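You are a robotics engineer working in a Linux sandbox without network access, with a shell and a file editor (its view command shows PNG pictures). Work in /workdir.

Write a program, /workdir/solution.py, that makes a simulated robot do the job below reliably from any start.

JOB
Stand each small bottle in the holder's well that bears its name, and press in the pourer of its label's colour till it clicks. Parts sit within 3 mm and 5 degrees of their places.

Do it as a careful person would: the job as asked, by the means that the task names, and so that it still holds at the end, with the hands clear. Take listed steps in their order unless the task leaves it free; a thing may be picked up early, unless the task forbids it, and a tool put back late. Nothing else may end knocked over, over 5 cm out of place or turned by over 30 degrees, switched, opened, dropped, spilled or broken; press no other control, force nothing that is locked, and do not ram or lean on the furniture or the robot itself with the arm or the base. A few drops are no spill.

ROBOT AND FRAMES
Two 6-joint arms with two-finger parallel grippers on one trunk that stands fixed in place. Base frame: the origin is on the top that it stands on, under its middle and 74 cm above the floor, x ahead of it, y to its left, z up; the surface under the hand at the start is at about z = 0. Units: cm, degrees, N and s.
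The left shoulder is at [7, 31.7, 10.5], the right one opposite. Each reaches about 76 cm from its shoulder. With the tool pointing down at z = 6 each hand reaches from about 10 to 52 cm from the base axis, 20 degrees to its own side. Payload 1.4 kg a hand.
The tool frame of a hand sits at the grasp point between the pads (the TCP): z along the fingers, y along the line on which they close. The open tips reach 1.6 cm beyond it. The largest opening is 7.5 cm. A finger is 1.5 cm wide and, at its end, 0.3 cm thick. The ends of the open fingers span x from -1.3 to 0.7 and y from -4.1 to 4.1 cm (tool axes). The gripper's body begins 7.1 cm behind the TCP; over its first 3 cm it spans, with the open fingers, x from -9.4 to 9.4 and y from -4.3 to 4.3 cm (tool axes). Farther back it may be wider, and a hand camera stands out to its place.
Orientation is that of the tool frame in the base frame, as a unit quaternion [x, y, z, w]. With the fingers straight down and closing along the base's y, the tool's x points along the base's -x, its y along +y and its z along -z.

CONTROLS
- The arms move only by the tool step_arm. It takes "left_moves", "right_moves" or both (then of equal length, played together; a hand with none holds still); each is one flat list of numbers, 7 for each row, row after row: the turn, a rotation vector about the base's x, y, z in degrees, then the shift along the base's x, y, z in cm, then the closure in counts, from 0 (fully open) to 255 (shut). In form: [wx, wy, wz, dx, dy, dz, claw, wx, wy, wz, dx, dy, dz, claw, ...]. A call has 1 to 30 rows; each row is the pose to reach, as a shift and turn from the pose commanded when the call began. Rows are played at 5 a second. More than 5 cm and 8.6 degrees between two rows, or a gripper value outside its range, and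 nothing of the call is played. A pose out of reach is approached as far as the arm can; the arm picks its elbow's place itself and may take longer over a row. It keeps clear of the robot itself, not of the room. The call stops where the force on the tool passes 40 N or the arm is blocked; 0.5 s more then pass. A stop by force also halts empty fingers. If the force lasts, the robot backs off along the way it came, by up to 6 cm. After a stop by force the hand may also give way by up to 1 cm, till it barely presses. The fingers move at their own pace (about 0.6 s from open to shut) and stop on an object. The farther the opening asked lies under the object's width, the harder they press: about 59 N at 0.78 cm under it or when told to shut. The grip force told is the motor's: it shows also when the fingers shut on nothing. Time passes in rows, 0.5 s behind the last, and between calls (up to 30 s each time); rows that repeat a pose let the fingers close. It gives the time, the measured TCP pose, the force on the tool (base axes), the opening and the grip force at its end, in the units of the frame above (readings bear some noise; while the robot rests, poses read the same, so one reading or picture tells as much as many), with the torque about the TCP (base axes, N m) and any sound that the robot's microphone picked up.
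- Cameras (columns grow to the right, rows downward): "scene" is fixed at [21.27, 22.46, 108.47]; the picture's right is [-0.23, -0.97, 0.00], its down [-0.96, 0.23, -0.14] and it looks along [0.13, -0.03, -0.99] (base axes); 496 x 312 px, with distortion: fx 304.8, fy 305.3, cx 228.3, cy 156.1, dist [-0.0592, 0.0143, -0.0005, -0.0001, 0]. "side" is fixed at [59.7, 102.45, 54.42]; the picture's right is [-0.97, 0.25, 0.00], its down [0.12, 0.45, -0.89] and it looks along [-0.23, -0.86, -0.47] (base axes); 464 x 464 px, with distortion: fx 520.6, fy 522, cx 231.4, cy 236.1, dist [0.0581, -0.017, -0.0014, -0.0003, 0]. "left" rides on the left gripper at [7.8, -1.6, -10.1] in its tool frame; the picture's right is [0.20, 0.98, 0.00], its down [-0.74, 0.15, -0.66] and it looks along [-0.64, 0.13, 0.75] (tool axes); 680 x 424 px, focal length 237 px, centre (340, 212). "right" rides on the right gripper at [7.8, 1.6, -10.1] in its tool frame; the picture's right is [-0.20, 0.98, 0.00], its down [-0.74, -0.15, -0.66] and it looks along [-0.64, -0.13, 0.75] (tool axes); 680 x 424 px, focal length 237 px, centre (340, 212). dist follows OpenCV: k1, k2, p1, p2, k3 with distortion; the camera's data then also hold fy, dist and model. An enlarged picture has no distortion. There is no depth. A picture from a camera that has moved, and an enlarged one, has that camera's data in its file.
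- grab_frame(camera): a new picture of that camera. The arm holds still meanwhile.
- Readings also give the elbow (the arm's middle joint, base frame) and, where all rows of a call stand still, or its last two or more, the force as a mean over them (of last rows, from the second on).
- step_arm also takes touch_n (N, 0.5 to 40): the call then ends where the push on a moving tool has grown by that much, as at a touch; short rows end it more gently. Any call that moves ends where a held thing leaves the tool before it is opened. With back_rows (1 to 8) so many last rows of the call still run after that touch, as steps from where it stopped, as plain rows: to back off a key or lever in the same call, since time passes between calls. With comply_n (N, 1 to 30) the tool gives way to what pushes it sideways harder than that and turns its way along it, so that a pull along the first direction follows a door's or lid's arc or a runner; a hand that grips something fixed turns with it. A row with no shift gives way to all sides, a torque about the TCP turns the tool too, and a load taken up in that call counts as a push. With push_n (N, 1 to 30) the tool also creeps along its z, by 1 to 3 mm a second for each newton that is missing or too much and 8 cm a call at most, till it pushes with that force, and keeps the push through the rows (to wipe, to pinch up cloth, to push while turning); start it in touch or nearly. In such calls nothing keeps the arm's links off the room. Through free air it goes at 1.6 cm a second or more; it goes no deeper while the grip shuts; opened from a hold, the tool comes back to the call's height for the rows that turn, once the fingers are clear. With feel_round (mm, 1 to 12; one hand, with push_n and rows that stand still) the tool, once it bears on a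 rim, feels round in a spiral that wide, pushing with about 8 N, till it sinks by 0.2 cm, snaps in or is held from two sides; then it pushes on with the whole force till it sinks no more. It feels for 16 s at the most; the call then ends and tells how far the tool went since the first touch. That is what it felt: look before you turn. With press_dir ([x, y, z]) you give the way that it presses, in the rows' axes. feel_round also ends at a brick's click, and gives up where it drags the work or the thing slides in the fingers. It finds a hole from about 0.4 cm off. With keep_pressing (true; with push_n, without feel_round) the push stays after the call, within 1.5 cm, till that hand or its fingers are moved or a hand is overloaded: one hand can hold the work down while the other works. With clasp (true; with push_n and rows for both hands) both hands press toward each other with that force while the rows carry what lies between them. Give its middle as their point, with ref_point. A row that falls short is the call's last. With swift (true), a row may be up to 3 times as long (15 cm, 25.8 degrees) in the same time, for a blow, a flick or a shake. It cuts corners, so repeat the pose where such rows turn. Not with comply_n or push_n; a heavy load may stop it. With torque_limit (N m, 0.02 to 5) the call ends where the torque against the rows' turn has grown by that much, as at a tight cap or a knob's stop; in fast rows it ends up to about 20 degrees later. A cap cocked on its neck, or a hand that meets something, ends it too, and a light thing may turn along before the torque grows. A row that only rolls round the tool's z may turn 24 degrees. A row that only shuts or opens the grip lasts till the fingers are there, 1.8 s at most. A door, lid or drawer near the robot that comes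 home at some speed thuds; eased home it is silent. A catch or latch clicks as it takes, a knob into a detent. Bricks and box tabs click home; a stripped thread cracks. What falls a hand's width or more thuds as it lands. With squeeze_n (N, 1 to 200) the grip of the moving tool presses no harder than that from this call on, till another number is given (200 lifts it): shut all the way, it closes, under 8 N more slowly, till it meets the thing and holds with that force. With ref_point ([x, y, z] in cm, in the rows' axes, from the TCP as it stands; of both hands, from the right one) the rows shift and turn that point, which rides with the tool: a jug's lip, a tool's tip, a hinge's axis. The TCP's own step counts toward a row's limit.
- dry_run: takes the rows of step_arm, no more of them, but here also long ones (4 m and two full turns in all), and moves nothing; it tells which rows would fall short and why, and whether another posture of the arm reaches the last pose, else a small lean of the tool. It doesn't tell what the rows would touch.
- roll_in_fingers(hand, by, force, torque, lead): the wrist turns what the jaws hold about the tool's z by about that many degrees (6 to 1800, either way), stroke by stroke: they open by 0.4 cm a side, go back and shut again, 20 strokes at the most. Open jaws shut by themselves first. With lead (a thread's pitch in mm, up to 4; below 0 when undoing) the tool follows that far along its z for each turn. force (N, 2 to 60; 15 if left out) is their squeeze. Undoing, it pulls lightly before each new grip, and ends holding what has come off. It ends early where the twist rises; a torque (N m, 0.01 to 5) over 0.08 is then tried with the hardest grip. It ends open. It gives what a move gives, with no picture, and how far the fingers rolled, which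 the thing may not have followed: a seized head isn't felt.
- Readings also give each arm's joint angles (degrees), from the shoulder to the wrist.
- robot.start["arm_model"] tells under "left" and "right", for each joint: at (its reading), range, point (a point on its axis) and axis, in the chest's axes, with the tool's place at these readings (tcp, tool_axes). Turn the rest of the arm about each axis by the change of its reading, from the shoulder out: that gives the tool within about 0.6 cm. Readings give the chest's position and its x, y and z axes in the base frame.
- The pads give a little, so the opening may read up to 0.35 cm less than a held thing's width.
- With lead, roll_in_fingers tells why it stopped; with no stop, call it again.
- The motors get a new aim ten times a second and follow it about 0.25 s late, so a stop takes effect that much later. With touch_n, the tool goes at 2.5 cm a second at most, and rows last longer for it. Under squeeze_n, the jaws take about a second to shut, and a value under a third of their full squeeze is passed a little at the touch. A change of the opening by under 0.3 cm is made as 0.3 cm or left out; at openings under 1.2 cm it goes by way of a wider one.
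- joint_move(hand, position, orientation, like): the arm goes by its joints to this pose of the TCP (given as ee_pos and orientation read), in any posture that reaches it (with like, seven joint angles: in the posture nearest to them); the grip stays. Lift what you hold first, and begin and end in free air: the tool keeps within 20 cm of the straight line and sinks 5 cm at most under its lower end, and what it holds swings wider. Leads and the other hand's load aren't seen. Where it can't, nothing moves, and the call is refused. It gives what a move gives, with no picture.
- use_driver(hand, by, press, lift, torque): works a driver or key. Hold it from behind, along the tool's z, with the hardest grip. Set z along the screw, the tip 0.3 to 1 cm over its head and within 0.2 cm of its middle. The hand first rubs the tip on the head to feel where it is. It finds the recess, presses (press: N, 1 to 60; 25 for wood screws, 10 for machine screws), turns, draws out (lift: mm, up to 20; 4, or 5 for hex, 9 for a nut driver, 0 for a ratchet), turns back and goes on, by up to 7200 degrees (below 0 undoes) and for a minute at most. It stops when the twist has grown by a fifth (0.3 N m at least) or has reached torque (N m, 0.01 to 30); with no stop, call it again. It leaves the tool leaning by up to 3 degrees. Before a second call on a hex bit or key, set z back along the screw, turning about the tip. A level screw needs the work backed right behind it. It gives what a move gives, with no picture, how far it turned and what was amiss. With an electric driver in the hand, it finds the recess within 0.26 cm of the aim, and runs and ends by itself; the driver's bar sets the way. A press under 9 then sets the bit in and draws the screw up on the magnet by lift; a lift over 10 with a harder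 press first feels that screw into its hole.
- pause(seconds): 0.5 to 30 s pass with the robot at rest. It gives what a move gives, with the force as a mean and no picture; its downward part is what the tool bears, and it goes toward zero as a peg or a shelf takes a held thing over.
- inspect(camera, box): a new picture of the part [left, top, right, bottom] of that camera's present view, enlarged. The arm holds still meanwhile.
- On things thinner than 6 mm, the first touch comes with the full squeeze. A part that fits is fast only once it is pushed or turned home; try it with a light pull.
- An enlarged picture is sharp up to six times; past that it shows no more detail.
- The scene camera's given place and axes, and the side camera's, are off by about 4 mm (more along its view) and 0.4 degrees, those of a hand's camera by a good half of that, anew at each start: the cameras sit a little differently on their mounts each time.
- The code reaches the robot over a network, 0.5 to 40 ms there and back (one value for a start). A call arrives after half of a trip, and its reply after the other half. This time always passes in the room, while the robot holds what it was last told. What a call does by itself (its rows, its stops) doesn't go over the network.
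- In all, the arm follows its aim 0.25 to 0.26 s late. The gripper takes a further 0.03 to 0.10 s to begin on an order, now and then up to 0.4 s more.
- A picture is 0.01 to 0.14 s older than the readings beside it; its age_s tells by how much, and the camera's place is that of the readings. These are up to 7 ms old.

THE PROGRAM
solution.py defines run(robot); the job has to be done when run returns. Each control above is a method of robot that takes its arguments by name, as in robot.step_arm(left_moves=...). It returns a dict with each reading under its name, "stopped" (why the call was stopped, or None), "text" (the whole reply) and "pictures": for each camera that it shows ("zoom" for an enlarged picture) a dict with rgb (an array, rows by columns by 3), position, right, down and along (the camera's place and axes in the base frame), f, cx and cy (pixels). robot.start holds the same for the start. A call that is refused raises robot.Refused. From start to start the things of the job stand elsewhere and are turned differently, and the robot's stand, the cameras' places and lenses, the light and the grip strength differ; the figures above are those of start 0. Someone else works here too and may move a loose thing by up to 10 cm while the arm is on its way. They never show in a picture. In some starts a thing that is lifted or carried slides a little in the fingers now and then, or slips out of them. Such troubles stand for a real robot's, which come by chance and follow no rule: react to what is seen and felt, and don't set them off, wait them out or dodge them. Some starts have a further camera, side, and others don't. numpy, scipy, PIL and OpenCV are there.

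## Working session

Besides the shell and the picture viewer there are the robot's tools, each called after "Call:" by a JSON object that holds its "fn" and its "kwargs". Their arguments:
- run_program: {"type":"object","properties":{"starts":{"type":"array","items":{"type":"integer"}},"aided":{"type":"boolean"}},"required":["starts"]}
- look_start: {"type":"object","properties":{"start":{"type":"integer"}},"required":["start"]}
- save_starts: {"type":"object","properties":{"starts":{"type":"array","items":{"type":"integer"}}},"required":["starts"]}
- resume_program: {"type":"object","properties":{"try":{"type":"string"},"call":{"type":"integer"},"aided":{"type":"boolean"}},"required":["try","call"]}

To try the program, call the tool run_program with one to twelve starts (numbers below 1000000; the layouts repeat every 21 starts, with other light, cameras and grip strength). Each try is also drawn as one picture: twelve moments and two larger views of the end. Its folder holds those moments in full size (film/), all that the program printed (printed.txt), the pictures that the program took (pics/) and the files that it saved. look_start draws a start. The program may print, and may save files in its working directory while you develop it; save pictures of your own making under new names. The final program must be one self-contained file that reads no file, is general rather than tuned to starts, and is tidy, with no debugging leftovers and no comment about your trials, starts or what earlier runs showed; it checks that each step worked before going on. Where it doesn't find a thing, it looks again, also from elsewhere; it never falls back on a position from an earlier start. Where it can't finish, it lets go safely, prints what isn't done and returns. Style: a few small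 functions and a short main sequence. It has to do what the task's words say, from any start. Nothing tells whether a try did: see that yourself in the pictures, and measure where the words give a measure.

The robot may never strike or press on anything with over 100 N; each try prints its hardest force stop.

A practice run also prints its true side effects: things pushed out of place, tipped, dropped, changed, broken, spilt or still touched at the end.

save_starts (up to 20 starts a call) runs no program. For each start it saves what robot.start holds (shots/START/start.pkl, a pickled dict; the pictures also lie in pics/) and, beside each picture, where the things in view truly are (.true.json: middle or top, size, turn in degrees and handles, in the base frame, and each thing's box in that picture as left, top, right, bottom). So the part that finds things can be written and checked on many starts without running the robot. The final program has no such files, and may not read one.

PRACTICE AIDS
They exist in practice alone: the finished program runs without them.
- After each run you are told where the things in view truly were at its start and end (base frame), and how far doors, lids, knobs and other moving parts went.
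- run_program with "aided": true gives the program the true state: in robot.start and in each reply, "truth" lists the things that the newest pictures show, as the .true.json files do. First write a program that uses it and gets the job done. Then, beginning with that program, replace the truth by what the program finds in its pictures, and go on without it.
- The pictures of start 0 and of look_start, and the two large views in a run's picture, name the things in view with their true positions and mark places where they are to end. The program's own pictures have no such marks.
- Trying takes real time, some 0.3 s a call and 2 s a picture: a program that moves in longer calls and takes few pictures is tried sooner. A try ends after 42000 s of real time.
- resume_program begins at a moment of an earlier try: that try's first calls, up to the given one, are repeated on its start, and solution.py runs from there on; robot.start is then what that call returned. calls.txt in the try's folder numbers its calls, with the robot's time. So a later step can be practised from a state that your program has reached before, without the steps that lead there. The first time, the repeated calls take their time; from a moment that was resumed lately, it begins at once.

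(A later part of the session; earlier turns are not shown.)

```bash
cd /workdir; sed -n 560,1092p solution.py
```

```text
    """The two ends of each piece of a patch's outline, and a pixel on its inner side."""
    if form in ("solid", "hole"):
        a = cv2.convexHull(uv.astype(np.float32), returnPoints=False).ravel()
        return a, np.roll(a, -1), (uv[a] + np.sign((form == "solid") - 0.5) * (uv.mean(0) - uv[a]))
    rings = np.arange(len(corners)).reshape(2, -1)
    middles, pieces = corners[rings].mean(1), []
    facets = (corners[rings[0]] + corners[np.roll(rings[0], -1)]) / 2
    front = ((facets - middles[0]) * facets).sum(1) < 0
    for end, other in ((0, 1), (1, 0)):
        if form == "drum" and unit(middles[other] - middles[end]) @ unit(middles[end]) > GRAZING:
            shown, inside = ~front, uv[rings[end]].mean(0) + 0 * uv[rings[end]]
        else:
            shown, inside = front, uv[rings[other]]
        pieces.append((rings[end, shown], np.roll(rings[end], -1)[shown], inside[shown]))
    sides = front != np.roll(front, 1)
    pieces.append((*rings[:, sides], uv.mean(0) + 0 * uv[rings[0, sides]]))
    return map(np.concatenate, zip(*pieces))


def find_edges(view, corners, reach, shade, form, roughness):
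    """Seek a patch's edge within reach cm of its outline; corners are in the camera's frame.

    Gives a function from the corners to the edge's misses, and a weight for each miss.
    """
    uv = view.pixels(corners)
    if corners[:, 2].min() < 1 or (uv.max(0) < 0).any() or (uv.min(0) > view.size).any():
        return None
    a, b, inside = borders(corners, uv, form)
    lengths = norm(uv[b] - uv[a], axis=1) + 1e-6
    marks = np.arange(2, lengths.sum(), max(4, lengths.sum() / 120))
    k = np.searchsorted(np.cumsum(lengths), marks)
    back = ((np.cumsum(lengths)[k] - marks) / lengths[k])[:, None]
    spots = uv[a[k]] * back + uv[b[k]] * (1 - back)
    k, back, spots = (values[view.holds(spots, 4)] for values in (k, back, spots))
    if not len(k):
        return None
    a, b = a[k], b[k]
    outward = unit(uv[b] - uv[a])[:, ::-1] * [1, -1]
    outward *= np.sign((outward * (uv[a] - inside[k])).sum(1, keepdims=True))
    span = reach * view.f[0] / corners[:, 2].mean()
    step = max(1, round(span / 10))
    half = max(2, int(span / step))
    across = spots[:, None] + step * np.arange(-half - 3, half + 4)[:, None] * outward[:, None]
    rgb, shown = view.sample(across, 0.7 * step), view.holds(across)
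    like = likeness(rgb, shade)
    contrast = norm(rgb[:, 4:-2] - rgb[:, 2:-4], axis=2) / (norm(rgb[:, 3:-3], axis=2) + 0.15)
    score = contrast * np.clip((like[:, :-6] + like[:, 1:-5] - like[:, 5:-1] - like[:, 6:]) / 2, 0, 1)
    score *= shown[:, 1:-5] & shown[:, 5:-1]
    best = np.clip((score * np.exp(-0.7 * np.linspace(-1, 1, 2 * half + 1) ** 2)).argmax(1), 1, 2 * half - 1)
    low, peak, high = (contrast[range(len(best)), best + i] for i in (-1, 0, 1))
    shift = best - half + np.clip((high - low) / np.maximum(4 * peak - 2 * low - 2 * high, 1e-6), -1, 1)
    found, scatter = (spots * outward).sum(1) + step * shift, max(0.6, span / 6, span * roughness / reach)

    def misses(moved):
        uv = view.pixels(moved)
        return (((uv[a] * back + uv[b] * (1 - back)) * outward).sum(1) - found) / scatter

    return misses, ramp(score[range(len(best)), best], 0.01, 0.05)


def fit_outlines(views, things, arrange, spread, reaches):
    """Fit unknowns x, expected within spread of zero, to the things' outlines in the views.

    arrange(x) gives the cameras' poses and the things' poses. Returns x, its covariance and, for each view
    and thing, the share of each patch's outline that was seen where it belongs.
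    """
    spread = np.array(spread, float)
    patches = [outlines(thing) for thing in things]
    keys = [(v, t, p) for v in range(len(views)) for t in range(len(things)) for p in range(len(patches[t]))]

    def corners(x, wanted):
        cameras, poses = arrange(x)
        seen_from = [[inv(C) @ T for T in poses] for C in cameras]
        return [apply(seen_from[v][t], patches[t][p].corners) for v, t, p in wanted]

    x, firmness = np.zeros(len(spread)), np.diag(spread ** -2)
    shares = [np.zeros((len(views), len(p))) for p in patches]
    for reach in reaches:
        edges = {(v, t, p): find_edges(views[v], c, reach, *patches[t][p][1:])
                 for (v, t, p), c in zip(keys, corners(x, keys))}
        edges = {key: edge for key, edge in edges.items() if edge}
        if not edges:
            return x, inv(firmness), shares
        tried = np.array([np.concatenate([misses(c) for (misses, _), c in zip(edges.values(), corners(x + d, edges))])
                          for d in np.r_[np.zeros((1, len(x))), 1e-3 * np.eye(len(x))]])
        miss, slope = tried[0], (tried[1:] - tried[0]).T / 1e-3
        trust, step = np.concatenate([weight for _, weight in edges.values()]), np.zeros(len(x))
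        for width in (6, 4, 3, 2, 1.5, 1.5):
            weight = 0.25 * trust / (1 + ((miss + slope @ step) / width) ** 2) ** 2
            firmness = slope.T @ (slope * weight[:, None]) + np.diag(spread ** -2)
            step = -np.linalg.solve(firmness, slope.T @ (weight * miss) + x / spread ** 2)
        x = x + step
    hits = np.split(trust * (np.abs(miss + slope @ step) < 2.5), np.cumsum([len(w) for _, w in edges.values()]))
    for (v, t, p), hit in zip(edges, hits):
        shares[t][v, p] = hit.sum() / max(len(hit), 12)
    return x, inv(firmness), shares


def narrowing(reach, last):
    return np.r_[reach, np.geomspace(reach, last, 6), last]


def locate(views, thing, spread, reach, last=0.15):
    """Fit one thing's pose, with the cameras where they are; gives the shares of its outlines seen."""
    x, _, shares = fit_outlines(views, [thing], lambda x: ([v.pose for v in views], [moved(thing, x)]),
                                spread, narrowing(reach, last))
    thing.pose = moved(thing, x)
    return shares[0]


GRID = np.stack(np.meshgrid(np.arange(-20, 100.0), np.arange(-90, 90.0), [0.0], indexing="ij"), -1)[:, :, 0]


def scan(views, probes, yaws):
    """The pose on the table at which probes (x, y, z, shade, weight) score best."""
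    maps = {(z, shade): sum(view.tint(GRID + z * UP, shade) for view in views)
            for z, shade in {probe[2:4] for probe in probes}}
    best = (-np.inf, None)
    for yaw in yaws:
        turn = pose(turn=yaw * UP)
        score = sum(weight * np.roll(maps[z, shade], -np.rint(apply(turn, (x, y, 0))[:2]).astype(int), (0, 1))
                    for x, y, z, shade, weight in probes)
        if score.max() > best[0]:
            best = (score.max(), pose(GRID.reshape(-1, 3)[score.argmax()]) @ turn)
    return best[1]


def match(views, corners, shade, poses, lid=None):
    """For each pose, how well the views show a patch's shade inside its outline, but for a lid, and not round it."""
    ways, score = ring(1, 0, corners=12)[:, :2], np.zeros(len(poses))
    for view in views:
        seen = inv(view.pose) @ poses
        middle = apply(seen, [corners.mean(0)])[:, 0]
        shown = np.flatnonzero(view.holds(view.pixels(middle)) & (middle[:, 2] > 5))
        if len(shown):
            uv = view.pixels(apply(seen[shown], corners))
            rim = np.take_along_axis(uv, (ways @ uv.transpose(0, 2, 1)).argmax(2)[..., None], 1)
            inner = np.hstack([rim + share * (uv.mean(1, keepdims=True) - rim) for share in (0.15, 0.35, 0.6)])
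            outer = rim + ways * 0.5 * view.f[0] / middle[shown, 2, None, None]
            bare = np.ones(inner.shape[:2])
            if lid is not None:
                bare = (inner @ ways.T > (view.pixels(apply(seen[shown], lid)) @ ways.T).max(1)[:, None]).any(2)
            inside = likeness(view.sample(inner, 0.7), shade) * view.holds(inner)
            inside = (inside * bare).sum(1) / np.maximum(bare.sum(1), 12)
            score[shown] += np.maximum(inside - likeness(view.sample(outer, 0.7), shade).mean(1), 0) ** 2
    return score


def spout_match(views, poses):
    """For each pose of a pourer, along how many cm of its spout the views show an edge on both sides."""
    score = 0
    for view in views:
        local = apply(inv(view.pose) @ poses, SPOUT)
        uv, scale = view.pixels(local), view.f[0] / np.maximum(local[..., 2:], 5)
        along, step, edges = np.gradient(uv, axis=1), max(1, round(0.12 * scale.mean())), []
        for across in (unit(along)[..., ::-1] * [side, -side] for side in (-1, 1)):
            inner, outer = (view.sample(uv + across * (SPOUT_RADII * scale + d), 0.7 * step) for d in (-step, step))
            edges.append(ramp(norm(inner - outer, axis=-1) / (norm(inner + outer, axis=-1) / 2 + 0.15), 0, 0.15))
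        score += ((np.min(edges, 0) - 0.4) * view.holds(uv) * norm(along / scale, axis=-1)).sum(1)
    return score


def shifted(T, shifts):
    poses = np.tile(T, (len(shifts), 1, 1))
    poses[:, :3, 3] += shifts
    return poses


def turn_spout(views, pourer):
    """Turn a pourer about its axis till its bent spout lies where these and earlier views show it."""
    poses = pourer.pose @ np.array([pose(turn=spin * UP) for spin in range(0, 360, 10)])
    votes = pourer.votes + spout_match(views, poses)
    best = np.where(apply(poses, SPOUT)[:, -1, 2] > 0.35, votes, -np.inf).argmax()
    pourer.pose, pourer.votes = poses[best], np.roll(votes, -best)


def likely_places(views, corners, shade, points, count, lid=None):
    """The few points, well apart, about which a patch is seen best."""
    if len(points):
        points = points[np.max([view.tint(points[None] + corners.mean(0), shade)[0] for view in views], 0) > 0.15]
    score = match(views, corners, shade, shifted(pose(), points), lid)
    while count and score.max(initial=0) > 0.05:
        best, count = points[score.argmax()], count - 1
        score[norm(points - best, axis=1) < 3] = 0
        near = best + cuboid(*[np.linspace(-0.75, 0.75, 7)] * 2, [0])
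        yield near[match(views, corners, shade, shifted(pose(), near), lid).argmax()]


def ball(radius):
    return radius * np.r_[ring(1, 0, corners=8), ring(0.7, 0.7, corners=8), ring(0.7, -0.7, corners=8)]


def room_at(points, others):
    return np.min([distance(other, points) for other in others], 0)


def best_leans(views, colour, poses, count, apart):
    """The few poses of a bottle that the views match best, with their axes so many degrees apart."""
    score = sum(match(views, patch.corners[::2], colour, poses) for patch in outlines(Thing("bottle", pose(), colour)))
    for _ in range(count):
        best = poses[score.argmax()]
        score[np.abs(poses[:, :3, 2] @ best[:3, 2]) > np.cos(np.radians(apart))] = 0
        yield best


def bottle_poses(views, colour, places, others):
    """Likely poses of a bottle that stands, lies, or is propped on another thing; each with a spread and a weight."""
    label = outlines(Thing("bottle", pose(), colour))[0].corners[::2]
    free, aloft = places[room_at(places + 3.3 * UP, others) > 1.9], np.vstack([places + z * UP for z in (4.5, 6, 7.5)])
    for place in likely_places(views, label, colour, free, 3, label[len(label) // 2:]):
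        in_well = min(distance(other, place + UP * 2) for other in others if other.kind == "holder") < 2
        yield pose(place + in_well * WELL_FLOOR * UP), (1, 1, 0.01, 0.01, 0.01, 0.01), STANDING
    for points, leans, spread, weight in (
            (free + LYING["bottle"][2, 3] * UP, [90], (1, 1, 0.3, 3, 3, 6), FLAT),
            (aloft[np.abs(room_at(aloft, others) - 3.5) < 1.5], range(0, 121, 15), (1, 1, 1, 6, 6, 6), PROPPED)):
        for point in likely_places(views, ball(2.6), colour, points, 3):
            poses = np.array([pose(point, yaw * UP) @ pose(turn=(0, lean, 0)) @ pose(-height * UP)
                              for lean in leans for yaw in range(0, 360, 8) for height in (3, 4.7, 6.4)])
            for best in best_leans(views, colour, poses, 2, 32):
                yield best, spread, weight
                yield best @ pose(2 * label.mean(0), (180, 0, 0)), spread, weight


def fit_bottle(views, colour, start, spread):
    """A bottle, fitted to the views from the pose start on, and how well its label and neck band are seen."""
    bottle = Thing("bottle", start, colour)
    label, neck = locate(views, bottle, spread, 1 + spread[2] / 2, 0.3).T
    return bottle, label @ (label + neck)


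def spot_bottle(views, colour, places, others):
    """The bottle of this colour that the views show best at one of the places, and how sure that is."""
    found, solids = [(None, 0)], [TABLE] + [other for other in others if other.kind != "leaflet"]
    for start, spread, weight in bottle_poses(views, colour, places, others):
        bottle, sureness = fit_bottle(views, colour, start, spread)
        if room_at(apply(bottle.pose, np.outer((3, 6.5), UP)), solids).min() > 1.7:
            found.append((bottle, sureness * (PROPPED if fallen(bottle) and bottle.middle()[2] > 3.7 else weight)))
    return max(found, key=lambda pair: pair[1])


def spot_held(views, colour, tool, held):
    """The same for a bottle that may have slid and swung between the fingers from where it was held."""
    poses = tool @ np.array([pose(turn=(0, swing, 0)) @ held @ pose(-slide * UP)
                             for swing in range(-60, 61, 6) for slide in np.arange(-2, 6, 0.4)])
    return max((fit_bottle(views, colour, start, (0.3, 0.3, 0.3, 3, 3, 3))
                for start in best_leans(views, colour, poses, 3, 11)), key=lambda pair: pair[1])


def pourer_match(views, colour, poses):
    collar, cork = (patch.corners[::3] for patch in outlines(Thing("pourer", pose(), colour)))
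    return match(views, collar, colour, poses) + match(views, cork, "dark", poses) + 0.1 * spout_match(views, poses)


def spot_pourer(views, colour, places, others):
    """The same for a pourer, in any of the ways in which it can rest among the others."""
    found = [(None, 0)]
    collar = outlines(Thing("pourer", pose(), colour))[0].corners[::3]
    for height, lean in RESTS:
        points = places + height * UP
        room = room_at(points, others)
        points = points[(room > 0.3) & (room < (np.inf if height < 2 else 3))]
        for point in likely_places(views, ball(1.3), colour, points, 2):
            poses = np.array([pose(point, yaw * UP) @ pose(turn=(0, lean, 0)) @ pose(-COLLAR * UP, spin * UP)
                              for yaw in range(0, 360, 12 if lean else 360) for spin in range(0, 360, 60)])
            pourer = Thing("pourer", poses[pourer_match(views, colour, poses).argmax()], colour)
            shares = locate(views, pourer, (0.5, 0.5, 0.1, 1, 1, 6), 0.6, 0.2)
            turn_spout(views, pourer)
            filled = [match([view], collar, colour, pourer.pose[None])[0] for view in views]
            found.append((pourer, (shares[:, 0] ** 2 * (0.7 + 0.6 * shares[:, 1])) @ filled))
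    return max(found, key=lambda pair: pair[1])


def spot_block(views, *_):
    """The same for the black block with its row of holes."""
    probes = [(x, y, BLOCK_TOP, "slate", 1) for x in (-9, -5, 0, 5, 9) for y in (-2, 0, 2)]
    probes += [(x, y, BLOCK_TOP, "slate", -1) for x in (-9, -5, 0, 5, 9) for y in (-4, 4)]
    probes += [(x, y, BLOCK_TOP, "slate", -1) for x in (-11.5, 11.5) for y in (-1, 1)]
    block = Thing("block", scan(views, probes, range(0, 180, 4)))
    return block, (locate(views, block, (2, 2, 0.01, 0.01, 0.01, 8), 1.5, 0.3)[:, 0] ** 2).sum()


SPOTTERS = {"bottle": spot_bottle, "pourer": spot_pourer, "block": spot_block}


# ---------------------------------------------------------------- looking

def box_round(view, point, radius):
    """The box in a whole picture that holds a ball, moved in from the picture's borders."""
    local = apply(inv(view.pose), point)
    half = np.clip(radius * view.f[0] * norm(local) / local[2] ** 2 / view.size[1], 1 / 12, 0.49) * view.size
    middle = np.clip(view.pixels(local), half, view.size - half)
    return [int(b) for b in (*(middle - half), *(middle + half))]


def hand_views(arm, *balls):
    """The hand camera's whole picture, and an enlarged one of each ball (point, radius)."""
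    views = [View(arm.robot.grab_frame(camera=arm.hand)["pictures"][arm.hand])]
    views[0].pose = arm.tool() @ arm.lens
    for point, radius in balls:
        box = box_round(views[0], point, radius)
        views.append(View(arm.robot.inspect(camera=arm.hand, box=box)["pictures"]["zoom"]))
        views[-1].pose = views[0].pose
    return views


def look(arm, views, spreads, hand_spread, reach, last=0.1):
    """Correct the hand's pose, and those of things, by the hand camera's views.

    spreads tells for each thing how far it may be off (None: not at all); for the load, in the tool's axes.
    Gives the shares of each thing's outlines that were seen, and the covariance of the hand's pose.
    """
    things, tool = list(spreads), arm.tool()
    loose = [thing for thing in things if spreads[thing] is not None]

    def changed(x):
        changes = dict(zip(loose, x[6:].reshape(-1, 6)))
        return {thing: moved(thing, changes[thing]) if thing in changes else thing.pose for thing in things}

    def arrange(x):
        hand = nudged(tool, x[:6])
        return [hand @ arm.lens] * len(views), [hand @ T if t is arm.load else T for t, T in changed(x).items()]

    spread = np.concatenate([np.repeat(hand_spread, 3)] + [spreads[thing] for thing in loose])
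    x, covariance, shares = fit_outlines(views, things, arrange, spread, narrowing(reach, last))
    for thing, T in changed(x).items():
        thing.pose = T
    arm.drift = arm.drift @ inv(tool) @ nudged(tool, x[:6])
    for view in views:
        view.pose = arm.tool() @ arm.lens
    return dict(zip(things, shares)), covariance[:6, :6]


def leaning(place, heading, lean, roll=0, sideways=0):
    """A tool pose whose fingers point down, swung toward a heading by lean."""
    return (pose(place, heading * UP) @ pose(turn=(0, -lean, 0)) @ pose(turn=(sideways, 0, 0))
            @ pose(turn=roll * UP) @ pose(turn=(0, 180, 0)))


def lookout(arm, heading, reach=16, height=24, lean=24, roll=0, sideways=0):
    """Joint angles that hold the hand above everything on the table."""
    place = apply(pose([*arm.base[:2, 3], 0], heading * UP), (reach, 0, height))
    return arm.solve(leaning(place, heading, lean, roll, sideways))


def read_names(views, place):
    """The names on a holder, well by well. A name has the same colour there as on its bottle's label."""
    spots = apply(place, [cuboid(x + np.arange(-3, 4), np.arange(-6, -3, 0.5), [HOLDER_TOP]) for x in WELLS])
    tints = {colour: sum(view.tint(spots, colour) for view in views).mean(1) for colour in COLOURS}
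    return max(itertools.permutations(COLOURS), key=lambda order: np.trace([tints[colour] for colour in order]))


def find_holder(views):
    ribs = (-16.5, -8.5, 0, 8.5, 16.5)
    probes = [(x, y, HOLDER_TOP, "warm", 1) for x in ribs for y in (-2, 0.5, 3)]
    probes += [(x, y, HOLDER_TOP, "warm", -1.1) for x in ribs for y in (-8, 6)]
    probes += [(x, 0, HOLDER_TOP, "warm", -1) for x in WELLS]
    probes += [(x + dx, -4.65, HOLDER_TOP, colour, 0.3) for x in WELLS for colour in COLOURS for dx in (-3, 0, 3)]
    place = scan(views, probes, range(-180, 1, 3))
    return Thing("holder", place, read_names(views, place))


def find_leaflet(views, holder):
    heights = [(15.1 * share, 26.5 * share) for share in (0.06, 0.3, 0.6)]
    probes = [(x, y, z, "paper", 1) for x in (-19.5, -10, 0, 10, 19.5) for y, z in heights]
    probes += [(x, y, z, "paper", -1.5) for x in (-22.5, 22.5) for y, z in heights]
    probes += [(x, -1.5, 0, "paper", -2) for x in (-19.5, -10, 0, 10, 19.5)]
    facing = np.degrees(np.arctan2(holder.pose[1, 0], holder.pose[0, 0]))
    leaflet = Thing("leaflet", scan(views, probes, facing + np.arange(-45, 46, 3)))
    locate(views, leaflet, (2, 2, 0.3, 0.3, 0.3, 4), 2, 0.4)
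    return leaflet


def fit_errors(arm, views, sightings):
    """Fit the camera's place on the hand to the fingers in its views, and the arm's errors to its sightings."""
    lens = arm.lens
    x = fit_outlines(views, [Thing("fingers", pose())], lambda x: ([nudged(lens, x)] * len(views), [pose()]),
                     [0.25] * 6, narrowing(0.7, 0.12))[0]
    arm.lens, arm.drift = nudged(lens, x * [1, 1, 1, 0, 0, 0]), np.eye(4)
    spread = np.repeat([2.5, 2.5, 0.8, 0.12, 0.3], 3)

    def misses(x):
        arm.errors = x * spread
        return np.concatenate([x] + [firmness @ gap(arm.tool(q), view.pose @ inv(arm.lens))
                                     for q, view, firmness in sightings])

    arm.errors = least_squares(misses, np.zeros(15), loss="soft_l1", f_scale=3).x * spread


def calibrate(arm, holder, things):
    """Look at the holder from several postures, for its names and the arm's errors; gives the views that showed it."""
    middle = holder.pose[:3, 3]
    heading, reach = heading_of(arm, middle), norm((middle - arm.base[:3, 3])[:2])
    views, sightings, names = [], [], np.zeros(len(WELLS))
    for turn, nearer, lean, roll, sideways in ((0, 12, 24, 0, 0), (20, 4, 25, -80, 0), (15, 8, 30, -30, -30),
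                                               (0, 14, 50, 0, 0), (-15, 8, 30, 30, 30), (-20, 4, 25, 80, 0)):
        goal = lookout(arm, heading + turn, max(reach - nearer, 18), 22, lean, roll, sideways)
        if arm.clearance(goal[None], things, FULL_OPENING)[0] > 1.5:
            travel(arm, goal, things)
            views += hand_views(arm)
            look(arm, views[-1:], {holder: None}, (1.5, 4), 3, 0.5)
            holder.colour = read_names(views, holder.pose)
            shares, covariance = look(arm, views[-1:], {holder: None}, (1.5, 4), 0.6, 0.2)
            if shares[holder].sum() > 5:
                firmness = np.linalg.cholesky(inv(covariance + np.diag(np.repeat([0.05, 0.15], 3) ** 2))).T
                sightings.append((arm.q, views[-1], firmness))
                names = np.maximum(names, shares[holder][0, ::3])
            fit_errors(arm, views, sightings)
    if len(sightings) < 3 or (names > 0.4).sum() < 3:
        raise Setback("the hand camera does not show the holder with its names")
    return [view for _, view, _ in sightings]


TOUR = ((40, 22, 24, -80), (30, 22, 24, 0), (0, 22, 24, -40), (-30, 22, 24, 0),  # turn, reach, lean and roll
        (-60, 34, 15, 105), (-50, 22, 24, 105), (-20, 22, 24, 80), (10, 28, 24, 80))


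class Bench:
    """The arm that does the work, and what is known of the things round it."""

    def __init__(self, robot):
        self.robot, self.overview = robot, View(robot.start["pictures"]["scene"])
        self.arm = self.holder = None
        self.fixed, self.loose, self.views, self.scene_error = [Thing("pole", pose())], {}, [], 0
        self.tries, self.misses = Counter(), Counter()  # of steps, and of grips
        self.patience = 20  # the setbacks that may yet come

    def around(self, *but):
        """All that is in the way."""
        return [t for t in (TABLE, *self.fixed, *self.loose.values()) if t not in but and t is not self.arm.load]

    def well(self, colour):
        """The pose of a bottle that stands in the well with its name."""
        return self.holder.pose @ pose((WELLS[self.holder.colour.index(colour)], 0, WELL_FLOOR))

    def full_wells(self):
        """The bottles that are yet to stand in the wells, as they will."""
        return [Thing("bottle", self.well(c), c) for c in COLOURS if not self.placed(self.loose.get(("bottle", c)))]

    def in_well(self, thing, colours=COLOURS):
        return any(norm((thing.middle() - self.well(colour)[:3, 3])[:2]) < WELL_RADIUS for colour in colours)

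    def placed(self, thing):
        """Whether a bottle stands in its well, or a pourer's cork is in its bottle."""
        if thing is None or thing is self.arm.load or thing.kind == "block":
            return False
        home = self.well(thing.colour) @ (SEAT if thing.kind == "pourer" else pose())
        x, y, z = (thing.pose - home)[:3, 3]
        return np.hypot(x, y) < 1 and abs(z) < 1.7 and tilt(thing.pose) < 25

    def clicked(self, pourer):
        return any(norm((spot - self.well(pourer.colour)[:3, 3])[:2]) < 4 for spot in self.arm.clicks)

    def from_above(self, point, radius):
        view = View(self.robot.inspect(camera="scene", box=box_round(self.overview, point, radius))["pictures"]["zoom"])
        view.pose = raised(view.pose, -self.scene_error)
        return view

    def seek_holder(self, arm=None):
        """Seek the holder from above, or from an arm's hand; tells whether it was found."""
        if arm:
            views = hand_views(arm)
            self.holder = find_holder(views)
            look(arm, views, {self.holder: (9, 9, 0.01, 0.01, 0.01, 9)}, (0.7, 3), 2, 0.3)
        else:
            self.overview = View(self.robot.grab_frame(camera="scene")["pictures"]["scene"])
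            self.holder = find_holder([self.overview])
            views = [self.from_above(apply(self.holder.pose, (x, -1, 3)), 9) for x in (-8, 8)]
        locate(views, self.holder, (2, 2, 1, 0.01, 0.01, 4), 1.5, 0.3)
        self.holder.colour = read_names(views, self.holder.pose)
        shares = locate(views, self.holder, (2, 2, 1, 0.01, 0.01, 4), 0.3, 0.12).max(0)
        return (shares[::3] > 0.4).sum() >= 2 and shares.sum() > (6.5 if arm else 4)

    def prepare(self):
        """Swing the arms aside, find the holder, learn the errors of the nearer arm and find the leaflet."""
        arms = [Arm(self.robot, hand) for hand in ("left", "right")]
        for arm in arms:
            here = arm.tool()[:3, 3]
            arm.glide(arm.tool(lookout(arm, heading_of(arm, here), norm((here - arm.base[:3, 3])[:2]), lean=28)), 3)
        for aside, seeker in ((45, None), (90, None), *itertools.product((0, -25, 25, -50), arms)):
            for arm in arms:
                travel(arm, lookout(arm, -arm.side * (aside if seeker in (None, arm) else 45)), [CROWD, *self.fixed])
            if self.seek_holder(seeker):
                break
        else:
            raise Setback("the holder was not found")
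        holder = self.holder
        self.scene_error, holder.pose[2, 3] = 0 if seeker else holder.pose[2, 3], 0
        self.arm, idle = sorted(arms, key=lambda arm: norm((arm.base - holder.pose)[:2, 3]))
        if seeker is idle:
            travel(idle, lookout(idle, -idle.side * 45), [CROWD, *self.fixed])
        self.fixed += [holder, Thing("arm", pose([*idle.base[:2, 3], 0], idle.q[0] * UP))]
        views = calibrate(self.arm, holder, [CROWD, *self.around()])
        self.fixed.append(find_leaflet([self.overview, *views], holder))

    def tour(self, shift, farther):
        """Views of the whole work area: from the hand all round, and from above while the arm is aside."""
        arm, things, views = self.arm, [CROWD, *self.around()], []
        heading = heading_of(arm, self.holder.pose[:3, 3]) + arm.side * shift
        for turn, reach, lean, roll in TOUR:
            goals = np.array([lookout(arm, heading + arm.side * share * turn, reach + more, 24, lean, arm.side * roll)
                              for share in (1, 0.8, 0.6) for more in (farther, farther - 5, farther + 5, 0)])
            free = arm.clearance(goals, things, FULL_OPENING) > 2
            if free.any():
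                travel(arm, goals[free.argmax()], things)
                views += hand_views(arm)
                look(arm, views[-1:], {self.holder: None}, (0.2, 0.4), 0.8, 0.25)
                arm.drift = np.eye(4)
            if turn in (40, -60):
                opposite = pose([*arm.base[:2, 3], 0], (heading - 31 * arm.side * np.sign(turn)) * UP)
                views += [self.from_above(apply(opposite, (r, 0, 0)), 19) for r in (22, 48)]
        return views

    def still_standing(self, colour):
        """Whether the latest views show a bottle upright in its well."""
        return fit_bottle(self.views, colour, self.well(colour), (0.3, 0.3, 0.01, 0.01, 0.01, 0.01))[1] > 2

    def survey(self, doubted=None):
        """Find all things anew that are not seen to be in place; look again from elsewhere while one is missing."""
        self.views, places = [], GRID[norm(GRID - self.arm.base[:3, 3], axis=-1) < 80]
        kept = {key: thing for key, thing in self.loose.items() if thing is not doubted and self.placed(thing)}
        for shift, farther in ((0, 0), (15, 17), (-15, 10), (-45, 10), (40, 10)):
            self.views += self.tour(shift, farther)
            self.loose, kept = {}, {key: thing for key, thing in kept.items() if self.still_standing(thing.colour)}
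            for kind, colour in [("block", None), *itertools.product(("bottle", "pourer"), COLOURS)]:
                thing, sureness = kept.get((kind, colour)), np.inf
                if not thing:
                    thing, sureness = SPOTTERS[kind](self.views, colour, places, self.around(TABLE))
                if sureness > 1:
                    self.loose[kind, colour] = thing
            if len(self.loose) == 9:
                break
```

```bash
cd /workdir; sed -n 1092,1575p solution.py
```

```text
# ---------------------------------------------------------------- taking and setting down

BACK = {"bottle": 8, "pourer": 6}  # how far the hand stands off before and after a hold
WEIGHT = {"bottle": 3, "pourer": 0.2}
PLAY = {"bottle": 0.1, "pourer": 0.08}  # how well a thing is lined up with its place
# A thing that stops farther than this from its home has caught on the rim. A cork that has entered the neck is
# left there, since pulling it back could lift the bottle.
SHORTFALL = {"bottle": 0.7, "pourer": 1.45}

# A way to hold a thing: a round part's pose in the thing's frame and in the tool's, its width, a cost, and the
# margins that may be left between the part and an open finger.
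Grip = namedtuple("Grip", "part held width cost margins", defaults=[(1.05,)])


def pourer_grips(part, depth, width, cost, rolls=(0, 180)):
    """At a roll of 0 the camera is on the cork's side."""
    return [Grip(part, pose(depth * UP) @ inv(leaning((0, 0, 0), 0, lean, roll)), width, cost + abs(lean - 70) / 40,
                 (1.1, 0.6, 0.3)) for roll in rolls for lean in (70, 30, 40, 50, 60, 80, 90, 100, 110, 120, 130)]


BOTTLE_GRIPS = [Grip(pose(height * UP), inv(leaning((0, 0, 0), 0, lean)), width, cost + abs(lean - 28) / 40)
                for height, width, cost in ((6.6, 5.4, 0), (11, 2.5, 2)) for lean in (28, 12, 20, 36, 44, 52, 60, 68)]
FALLEN_GRIPS = [Grip(pose(height * UP), inv(leaning((0, 0, 0), 0, lean, roll)), width, cost + abs(lean - 52) / 40)
                for height, width, cost in ((5, 5.4, 0), (6.6, 5.4, 0.3), (11, 2.5, 6)) for roll in (180, 0)
                for lean in (52, 44, 60, 68, 90, 105, 120)]
SPOUT_ROOT, SPOUT_END = pose((0.25, 0, 5.2), (0, 16, 0)), pose((0.8, 0, 6.6), (0, 28, 0))
CORK_IN_SIGHT = pourer_grips(pose(COLLAR * UP), 0.6, 3, 0, [0]) + pourer_grips(pose(COLLAR * UP), 1.1, 3, 1, [0])
POURER_GRIPS = (CORK_IN_SIGHT + pourer_grips(pose(COLLAR * UP), 0.6, 3, 0, [180])
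                + pourer_grips(pose(COLLAR * UP), 1.1, 3, 1, [180])
                + pourer_grips(pose(0.55 * UP), 0.4, 1.5, 1.7) + pourer_grips(pose(0.55 * UP), 1.0, 1.5, 2.5)
                + pourer_grips(SPOUT_ROOT, 0.4, 0.7, 3.2) + pourer_grips(SPOUT_ROOT, 0.9, 0.7, 4)
                + pourer_grips(SPOUT_END, 0.4, 0.6, 3.7) + pourer_grips(SPOUT_END, 1.0, 0.6, 4.5)
                + pourer_grips(SPOUT_END, 1.3, 0.6, 9))
ASTRIDE = [Grip(pose(6.1 * UP), pose((0, aside, 0)) @ inv(leaning((0, 0, 0), 0, lean, roll)), 1.2 + 2 * abs(aside),
                abs(lean - 10) / 5 + 4 * abs(aside), (1.7, 0.3))  # the tips are 1 cm over the collar
           for aside in (0, -0.55, 0.55) for lean in (4, 10, 16, 22, 28, 36) for roll in range(-90, 91, 30)]
Grasp = namedtuple("Grasp", "cost grip tool opening", defaults=(np.inf, None, None, None))


def spun(T, angles=range(0, 360, 10)):
    """Poses of a round thing turned about its axis; at 0 its x points as far down as it can."""
    y = unit(np.cross(T[:3, 2], [0.02, 0, -1]))
    return pose(T[:3, 3], np.c_[np.cross(y, T[:3, 2]), y, T[:3, 2]]) @ np.array([pose(turn=a * UP) for a in angles])


def appraise(arm, tools, kind, opening, things):
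    """A cost for each tool pose at which the hand is to take or leave a thing; infinite where it cannot."""
    ways = [tools @ pose(-back * UP) for back in (0, 1, 3, BACK[kind])] + [raised(tools, 2), raised(tools, 4)]
    qs = np.array([arm.solve(way) for way in ways])
    costs, able = np.full(len(tools), np.inf), (slack(qs) > -2).all(0) & (np.abs(qs - qs[0]).max((0, 2)) < 50)
    able[able] = arm.clearance(qs[0, able], [TABLE], opening) > 0.15
    if able.any():
        qs = qs[:, able]
        room = arm.clearance(qs.reshape(-1, 6), things, opening).reshape(len(ways), -1).min(0)
        strain = (2 * ramp(slack(qs[0]), 12, 0) + 4 * ramp(slack(qs).min(0), 6, -2)
                  + (qs[0, :, 4] / 50) ** 2 + (qs[0, :, 5] / 120) ** 2)
        costs[able] = np.where(room > -0.25, 1.5 * ramp(room, 2, 0) + 8 * ramp(room, 0.5, -0.25) + strain, np.inf)
    return costs


def choose_grasp(arm, thing, grips, others, destinations=None, inertia=0):
    """The best way to take a thing so that it can be left at one of the destinations.

    inertia is the cost of turning the hand away from where it stands.
    """
    best = Grasp()
    for grip in sorted(grips, key=lambda grip: grip.cost):
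        if grip.cost >= best.cost:
            break
        tools, margins = spun(thing.pose @ grip.part) @ inv(grip.held), grip.margins
        tools = tools[arm.clearance(arm.solve(tools), [thing], grip.width + 2 * margins[-1]) > 0.05]
        if not len(tools):
            continue
        costs = np.array([appraise(arm, tools, thing.kind, grip.width + 2 * margin, others) for margin in margins])
        costs = np.maximum(costs, costs[-1]) + 0.5 / np.array(margins)[:, None]  # they need room to shut, too
        costs += inertia * (np.degrees(Rotation.from_matrix((inv(arm.tool()) @ tools)[:, :3, :3]).magnitude()) > 15)
        margin, tool = np.unravel_index(costs.argmin(), costs.shape)
        cost, held = grip.cost + costs.min(), inv(tools[tool]) @ thing.pose
        if cost < best.cost and destinations is not None:
            cost += appraise(arm, destinations @ inv(held), thing.kind, grip.width + 2, others).min()
        if cost < best.cost and all(arm.admits(tools[tool] @ pose(-back * UP)) for back in (0, BACK[thing.kind])):
            best = Grasp(cost, grip, tools[tool], grip.width + 2 * margins[margin])
    return best


def rest_on(holder, pourer, view):
    """A picture tells depth poorly: shift a pourer along the view, and tip it, till it is out of the wood."""
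    points, radii = np.r_[SPOUT, [0.6 * UP]], np.r_[SPOUT_RADII[:, 0], 0.7]
    ray = unit(view.pose[:3, 3] - pourer.middle())

    def changed(x):
        return moved(pourer, np.r_[0.3 * x[0] * ray, 4 * np.cross(ray, x[1:])])

    def misses(x):
        return np.r_[x, 20 * np.minimum(distance(holder, apply(changed(x), points)) - radii, 0)]

    pourer.pose = changed(least_squares(misses, np.zeros(4)).x)


def refine(bench, thing, spread):
    """Correct a thing's pose, its neighbours' and the hand's by a look; gives the views and its outlines' shares."""
    arm, spreads = bench.arm, {bench.holder: None}
    for other in bench.loose.values():
        if distance(other, thing.middle()) < 6:
            spreads[other] = (0.1, 0.1, 0.03, 0.1, 0.1, 0.1) if bench.placed(other) else (0.3, 0.3, 0.03, 0.1, 0.1, 2)
    if thing.kind == "bottle":
        spreads[thing] = (spread, spread, 0.03, 0.5, 0.5, 0.1 + spread * tilt(thing.pose) / 9)
    elif bench.placed(thing):
        spreads[thing] = (0.1, 0.1, 0.4, 3, 3, 0.1)
    elif thing.middle()[2] < 2:
        spreads[thing] = (spread, spread, 0.03, 0.5, 0.5, 10 * spread)
    else:
        spreads[thing] = (spread, spread, 0.15, 2, 2, 0.1 + tilt(thing.pose) / 10)
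    views = hand_views(arm, (thing.middle(), spread + (6.5 if thing.kind == "bottle" else 4.5)))
    for view, corners, side in itertools.product(views, FINGER_SHADOWS, (-1, 1)):
        view.cover(apply(arm.tool(), (corners + [0, arm.opening / 2, 0]) * [1, side, 1]))
    return views, look(arm, views, spreads, (0.25, 0.4), 1.5 * spread)[0][thing].max(0)


def fits_better(bench, views, pourer, rival):
    """Whether a rival fits the survey and these views clearly better; from close by, the spout tells the most."""
    poses = np.array([pourer.pose, rival.pose])
    return np.diff(pourer_match(views + bench.views, pourer.colour, poses) + 0.2 * spout_match(views, poses)) > 0.5


def sight(bench, thing, spread):
    """Look at a thing from close by, and seek it round about if it does not fit; gives the views."""
    placed = bench.placed(thing)
    views, (body, end) = refine(bench, thing, spread)
    if not placed and (body < 0.35 or thing.kind == "pourer" and end < 0.7 and spread > 0.3):
        places = GRID[norm((GRID - thing.middle())[..., :2], axis=-1) < (12 if body < 0.35 else 2)]
        rival, sureness = SPOTTERS[thing.kind](views, thing.colour, places, bench.around(thing, TABLE))
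        if sureness > 0.15 and (body < 0.35 or fits_better(bench, views, thing, rival)):
            thing.pose, thing.votes = rival.pose, 0
            views, (body, end) = refine(bench, thing, 0.5)
    if body < 0.35:
        raise Setback(f"the {thing} is not where it was")
    if thing.kind == "pourer":
        rest_on(bench.holder, thing, views[0])
    return views


def reach_for(bench, thing, grips, destinations=None):
    """Put the open fingers round a thing, looking at it again on the way; gives the grip."""
    arm, stand_off = bench.arm, pose(-BACK[thing.kind] * UP)
    for attempt in range(5):
        _, grip, tool, opening = choose_grasp(arm, thing, grips, bench.around(thing, TABLE), destinations, attempt)
        if not grip:
            raise NoWay(f"there is no way to reach the {thing}")
        arm.grip(opening)
        miss = gap(arm.tool(), tool @ stand_off)
        if attempt and norm(miss[:3]) < 3 and norm(miss[3:]) < 16:
            break
        travel(arm, arm.solve(tool @ stand_off), bench.around())
        expected, views = thing.pose, sight(bench, thing, 0.7)
        if thing.kind == "pourer":
            turn_spout(views, thing)
        if attempt and norm(gap(expected, thing.pose) * [1, 1, 1, 0.04, 0.04, 0.04]) < 0.6:
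            break
    else:
        raise Setback(f"the hand found no good stand at the {thing}")
    arm.glide(tool @ pose(-2.5 * UP), 1.2)
    arm.settle(tool @ pose(-2.5 * UP), 0.25, 2)
    sight(bench, thing, 0.3)
    planned, tool = tool, aligned(tool @ grip.held, thing.pose @ grip.part) @ inv(grip.held)
    if norm(gap(planned, tool) * [1, 1, 1, 0.1, 0.1, 0.1]) > 1.3:
        raise Setback(f"the {thing} has moved")
    tight = opening - grip.width < 2
    for back in (2.5, 1.7, 0.9, 0) if tight else (2.5, 0):
        arm.settle(tool @ pose(-back * UP), 0.1 if tight else 0.2, 4)
    if norm(gap(arm.tool(), tool)[:3]) > 1.5:
        raise Setback(f"the fingers did not get round the {thing}")
    return grip


def take(bench, thing, grips, destinations):
    """Grip a thing and lift it."""
    arm = bench.arm
    grips = [grip._replace(cost=grip.cost + 1.5 * bench.misses[str(thing), grip.width]) for grip in grips]
    grip = reach_for(bench, thing, grips, destinations)
    arm.grip(0)
    if arm.opening < 0.2 or abs(arm.opening - grip.width) > 0.6:
        bench.misses[str(thing), grip.width] += 1
        raise Setback(f"the fingers missed the {thing}")
    thing.pose = inv(arm.tool()) @ thing.pose
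    thing.pose[1, 3] -= (thing.pose @ grip.part)[1, 3]
    arm.load, arm.burden = thing, WEIGHT[thing.kind]
    arm.glide(raised(arm.tool(), 4), 1)
    if thing.kind == "bottle":
        watch(bench, None, 1.0)


def bring(bench, destinations, height, tolls=0):
    """Bring the load to hover over the best of the destinations, and give that one."""
    arm, load = bench.arm, bench.arm.load
    costs = appraise(arm, raised(destinations, 0.4) @ inv(load.pose), load.kind, arm.opening + 2, bench.around(TABLE))
    costs += tolls + norm((destinations - arm.held())[:, :2, 3], axis=1) / 40
    if not np.isfinite(costs.min()):
        raise Setback(f"the {load} cannot be brought to its place as it is held")
    goal = raised(destinations[costs.argmin()], height) @ inv(load.pose)
    if load.kind == "bottle" and tilt(arm.held()) < 30:
        carry(arm, goal, bench.around())
    else:
        travel(arm, arm.solve(goal), bench.around())
    return destinations[costs.argmin()]


def watch(bench, host, reach):
    """See how the load lies in the fingers, and where it is to go in; tells whether both were seen."""
    arm, load, before = bench.arm, bench.arm.load, bench.arm.load.pose
    doubt = 0.1 if host and host.kind == "bottle" else 0.3  # a level view tells depth worse than the joints do
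    spreads = {bench.holder: None, load: doubt * np.array([1, 0.25, 1, 4, 6, 4])}
    if host:
        spreads.setdefault(host, (0.05, 0.05, 0.02, 0.2, 0.2, 0.01))
    views = hand_views(arm, (apply(arm.held(), 5 * UP), 7) if load.kind == "bottle" else (apply(arm.held(), -UP), 5.5))
    shares = look(arm, views, spreads, (doubt, 2 * doubt), reach)[0]
    if load.kind == "bottle" and shares[load].max(0).sum() < 1:
        (slid, sureness), ends = spot_held(views, load.colour, arm.tool(), before), np.outer((0, MOUTH), UP)
        if sureness > 1.5 and norm(apply(slid.pose, ends) - apply(arm.held(), ends), axis=1).max() > 1:
            load.pose = inv(arm.tool()) @ slid.pose
            raise Setback(f"the {load} has slid in the fingers")
    if shares[load].max() < 0.3:
        load.pose = before
    return min(shares[thing].max() for thing in (load, host or load)) >= 0.3


def line_up(bench, host, hover, within):
    """Hold the load at a pose in the host's frame, as the camera shows it; gives that pose in the base frame."""
    arm = bench.arm
    for attempt in range(6):
        if not watch(bench, host, 0.4 if attempt else 1.0) and not watch(bench, host, 1.5):
            raise Setback(f"the {arm.load} or its place is not seen")
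        goal = aligned(arm.held(), host.pose @ hover)
        miss = gap(arm.held(), goal)
        if attempt and norm(miss * [1, 1, 0.3, 0.04, 0.04, 0]) < within * (1 + attempt / 4):
            break
        if norm(miss[:3]) > 0.7:
            arm.glide(goal @ inv(arm.load.pose), 1)
        arm.settle(goal, 0.7 * within, 4)
    return goal


def lower(arm, start, depth, forces=()):
    """Lower the load from the pose start till it bears on something, and urge it on; gives how far it went."""
    for down in np.arange(0.4, depth + 1.3, 0.4):
        arm.settle(raised(start, -down), 0, 1, 0)
        gone = (start - arm.held())[2, 3]
        if gone > depth or down - gone > 0.6:
            break
    for force in forces:
        if gone < depth - 0.3:
            arm.bear(arm.solve(raised(start, -gone - 0.1) @ inv(arm.load.pose)), force)
            gone = (start - arm.held())[2, 3]
    return gone


def feed(bench, host, home, depth):
    """Lower the load by depth into its home in the host, and let go of it if it has got there.

    The camera is least sure along its view, so that is where the hand feels for the opening.
    """
    arm, load = bench.arm, bench.arm.load
    along = unit(apply(inv(host.pose) @ arm.tool(), arm.lens[:3, 3]) - home[:3, 3]) * [-1, -1, 0]
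    for offset in (-0.05, 0.25, -0.35, 0.55, -0.65):
        start = line_up(bench, host, pose(depth * UP + offset * unit(along)) @ home, PLAY[load.kind])
        if lower(arm, start, depth - 0.1, (3, 5, 6, 6)) > depth - SHORTFALL[load.kind]:
            arm.bear(arm.q, 0)
            watch(bench, host, 0.6)
            x, y, z = (arm.held() - host.pose @ home)[:3, 3]
            if np.hypot(x, y) < 0.9 and z < SHORTFALL[load.kind]:
                return let_go(bench, raised(host.pose @ home, z if load.kind == "pourer" else 0))
        arm.burden = WEIGHT[load.kind]
        arm.glide(raised(start, 0.3) @ inv(load.pose), 0.5)
    raise Setback(f"the {load} did not go in")


def let_go(bench, place):
    """Open the fingers, draw the hand back and see that the load stays at its place."""
    arm, load = bench.arm, bench.arm.load
    arm.bear(arm.q, 0)
    load.pose, arm.load = aligned(arm.held(), place), None
    arm.grip(min(arm.opening + 2.2, FULL_OPENING))
    arm.glide(arm.tool() @ pose(-BACK[load.kind] * UP))
    sight(bench, load, 0.5)


def free_places(bench, thing, lying):
    """Poses in which a thing can be left on the table, and what it will cost to take it from there."""
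    arm, others = bench.arm, bench.around(thing, TABLE) + bench.full_wells()
    rest, grip, yaws, size = {("pourer", True): (LYING["pourer"], CORK_IN_SIGHT[0], (-85, 0, 85), 4.5),
                              ("bottle", True): (LYING["bottle"], FALLEN_GRIPS[0], (-100, 180, 100), 8),
                              ("bottle", False): (pose(), BOTTLE_GRIPS[0], (-85, 0, 85), 4.5)}[thing.kind, lying]
    spots = apply(bench.holder.pose, cuboid(range(-39, 40, 3), range(-21, 16, 3), [0]))
    ahead = unit((spots - arm.base[:3, 3])[:, :2]) @ unit((bench.holder.pose - arm.base)[:2, 3])
    spots = spots[(ahead > 0.35) & (norm(spots, axis=1) > 19) & (norm((spots - arm.base[:3, 3])[:, :2], axis=1) > 20)]
    room, here = room_at(spots + UP, others) - size, (arm.held() if arm.load else thing.pose)[:3, 3]
    poses = np.array([pose(spot, (heading_of(arm, spot) + yaw) * UP) @ rest for spot in spots for yaw in yaws])
    costs = appraise(arm, poses @ grip.part @ inv(grip.held), thing.kind, grip.width + 2.2, others).reshape(-1, 3)
    costs += np.where(room > 0, 5 * ramp(room, 5.5, 0) + norm(spots - here, axis=1) / 40, np.inf)[:, None]
    best = [3 * spot + way for way in range(3) for spot in np.argsort(costs[:, way])[:6] if costs[spot, way] < np.inf]
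    if not best:
        raise NoWay("there is no free place on the table")
    return np.concatenate([spun(T, range(0, 360, 15)) for T in poses[best]]), np.repeat(costs.ravel()[best], 24)


# ---------------------------------------------------------------- the job

def set_aside(bench, thing, lying=False):
    """Leave a thing at a free place on the table; a bottle upright, unless it is to lie."""
    arm, (places, costs) = bench.arm, free_places(bench, thing, lying or thing.kind == "pourer")
    if not arm.load:
        grips = POURER_GRIPS if thing.kind == "pourer" else FALLEN_GRIPS if fallen(thing) else BOTTLE_GRIPS
        take(bench, thing, grips, places)
    drops = (0, 0.8, 1.6)
    place = bring(bench, np.concatenate([raised(places, drop) for drop in drops]), 3,
                  np.concatenate([costs + 6 * drop for drop in drops]))
    watch(bench, None, 1.0)
    start = aligned(arm.held(), raised(place, 1))
    arm.glide(start @ inv(thing.pose), 1)
    lower(arm, start, 0.8)
    thing.votes = 0
    let_go(bench, raised(place, places[0, 2, 3] - place[2, 3]))


def turn_round(bench, bottle):
    """Lay a fallen bottle with its mouth toward the arm, which can then stand it up."""
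    set_aside(bench, bottle, lying=True)


def stand(bench, bottle):
    """Stand a bottle in the well that bears its name."""
    well = bench.well(bottle.colour)
    take(bench, bottle, BOTTLE_GRIPS, spun(well))
    bring(bench, spun(well), 4)
    feed(bench, bench.holder, inv(bench.holder.pose) @ well, HOLDER_TOP - WELL_FLOOR + 0.6)


def insert(bench, pourer):
    """Put a pourer's cork into its bottle."""
    bottle = bench.loose["bottle", pourer.colour]
    bottle.pose = bench.well(bottle.colour)
    take(bench, pourer, CORK_IN_SIGHT, spun(bottle.pose @ SEAT))
    bring(bench, spun(bottle.pose @ SEAT), CORK + 2)
    feed(bench, bottle, SEAT, CORK + 0.4)


def press(bench, pourer):
    """Press on a pourer's collar, on both sides of its spout, a little harder each time till it clicks."""
    arm, seat = bench.arm, bench.loose["bottle", pourer.colour].pose @ SEAT
    grip = reach_for(bench, pourer, ASTRIDE)
    arm.grip(grip.width + 0.2)
    touch = pose(apply(seat, 5.1 * UP), arm.tool()[:3, :3]) @ pose(-grip.held[:3, 3])
    arm.glide(touch, 0.5)
    q = arm.solve(raised(touch, -0.2))
    for force in range(6, 43, 4):
        arm.bear(q, force)
        if bench.clicked(pourer):
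            break
    arm.bear(q, 0)
    pourer.pose = aligned(pourer.pose, seat)
    arm.glide(raised(touch, 1))
    arm.grip(grip.width + 2 * grip.margins[0])
    arm.glide(arm.tool() @ pose(-5 * UP))
    if not bench.clicked(pourer):
        raise Setback(f"the {pourer} did not click")
    sight(bench, pourer, 0.4)
    pourer.pose = aligned(pourer.pose, seat)


def awkward(bench, pourer):
    """Whether a pourer is in a well, or is much better set aside than taken straight to its bottle."""
    arm, others, seats = bench.arm, bench.around(pourer, TABLE), spun(bench.well(pourer.colour) @ SEAT)
    if bench.in_well(pourer):
        return True
    straight = choose_grasp(arm, pourer, CORK_IN_SIGHT, others + bench.full_wells(), seats).cost
    return (straight > 5 + 3 * bench.tries[set_aside, str(pourer)]
            and straight >= choose_grasp(arm, pourer, POURER_GRIPS, others).cost + 4)


def open_steps(bench):
    """The steps that are worth trying now, the most fitting first."""
    parts = [thing for thing in bench.loose.values() if thing.kind != "block"]
    astray = [thing for thing in parts if not bench.placed(thing)]
    for thing in astray:
        if awkward(bench, thing) if thing.kind == "pourer" else bench.in_well(thing):
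            yield set_aside, thing
    for thing in parts:
        if thing not in astray:
            if thing.kind == "pourer" and not bench.clicked(thing):
                yield press, thing
            continue
        if fallen(thing):
            yield from ((set_aside, thing), (turn_round, thing))
        elif thing.kind == "bottle" and not any(bench.in_well(other, [thing.colour]) for other in astray):
            yield stand, thing
        if thing.kind == "pourer" and bench.placed(bench.loose.get(("bottle", thing.colour))):
            yield insert, thing
        for other in sorted(astray, key=lambda other: distance(other, thing.middle()))[1:]:
            if distance(other, thing.middle()) < 8:
                yield set_aside, other


def back_out(bench):
    """Leave what is still held at a free place, or at least on what is under it, and draw the open hand back."""
    arm = bench.arm
    if arm.load and arm.opening > 0.2 and "left the tool" not in str(arm.reply["stopped"]):
        with suppress(Setback):
            arm.glide(raised(arm.tool(), 2.5), 1)
        for lying in (False, False, True):
            with suppress(Setback):
                if arm.load:
                    return set_aside(bench, arm.load, lying and tilt(arm.held()) > 45)
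        with suppress(Setback):
            if arm.load and arm.opening > 0.2:
                lower(arm, arm.held(), 20)
    if arm.load:
        arm.load.pose, arm.load = arm.held(), None
    with suppress(Setback):
        arm.bear(arm.q, 0)
    with suppress(Setback):
        arm.grip(min(arm.opening + 3.5, FULL_OPENING))
    for _ in range(2):
        with suppress(Setback):
            arm.glide(arm.tool() @ pose(-3 * UP))


def recover(bench, doubted):
    """After a setback: get the hand empty and clear, and look at everything anew."""
    for _ in range(3):
        back_out(bench)
        with suppress(Setback):
            return bench.survey(doubted)
    raise Setback("the hand cannot get clear to look round")


def advance(bench):
    """Do the first open step that can be done; tells whether there was one."""
    for step, thing in open_steps(bench):
        if bench.tries[step, str(thing)] < 5:
            try:
                step(bench, thing)
            except NoWay:
                continue
            except Setback as setback:
                print(f"Setback: {setback}.")
                bench.patience -= 1
                recover(bench, thing)
            bench.tries[step, str(thing)] += 1
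            return True
    return False


def undone(bench):
    """What is still missing from the job."""
    for colour in COLOURS:
        bottle, pourer = (bench.loose.get((kind, colour)) for kind in ("bottle", "pourer"))
        if not bench.placed(bottle):
            yield f"the {colour} bottle is not in its well"
        if not (bench.placed(pourer) and bench.clicked(pourer)):
            yield f"the {colour} pourer has not clicked into its bottle"


def work(bench):
    """Look round and do what can be done, three times at most; then raise the hand."""
    for _ in range(3):
        bench.tries.clear()
        bench.survey()
        while bench.patience and advance(bench):
            pass
        if not (bench.patience and any(undone(bench))):
            break
    travel(bench.arm, lookout(bench.arm, heading_of(bench.arm, bench.holder.pose[:3, 3])), bench.around())


def run(robot):
    bench = Bench(robot)
    try:
        bench.prepare()
        work(bench)
    except Setback as setback:
        print(f"Stopped: {setback}.")
    for lack in undone(bench):
        print(f"Not done: {lack}.")
```

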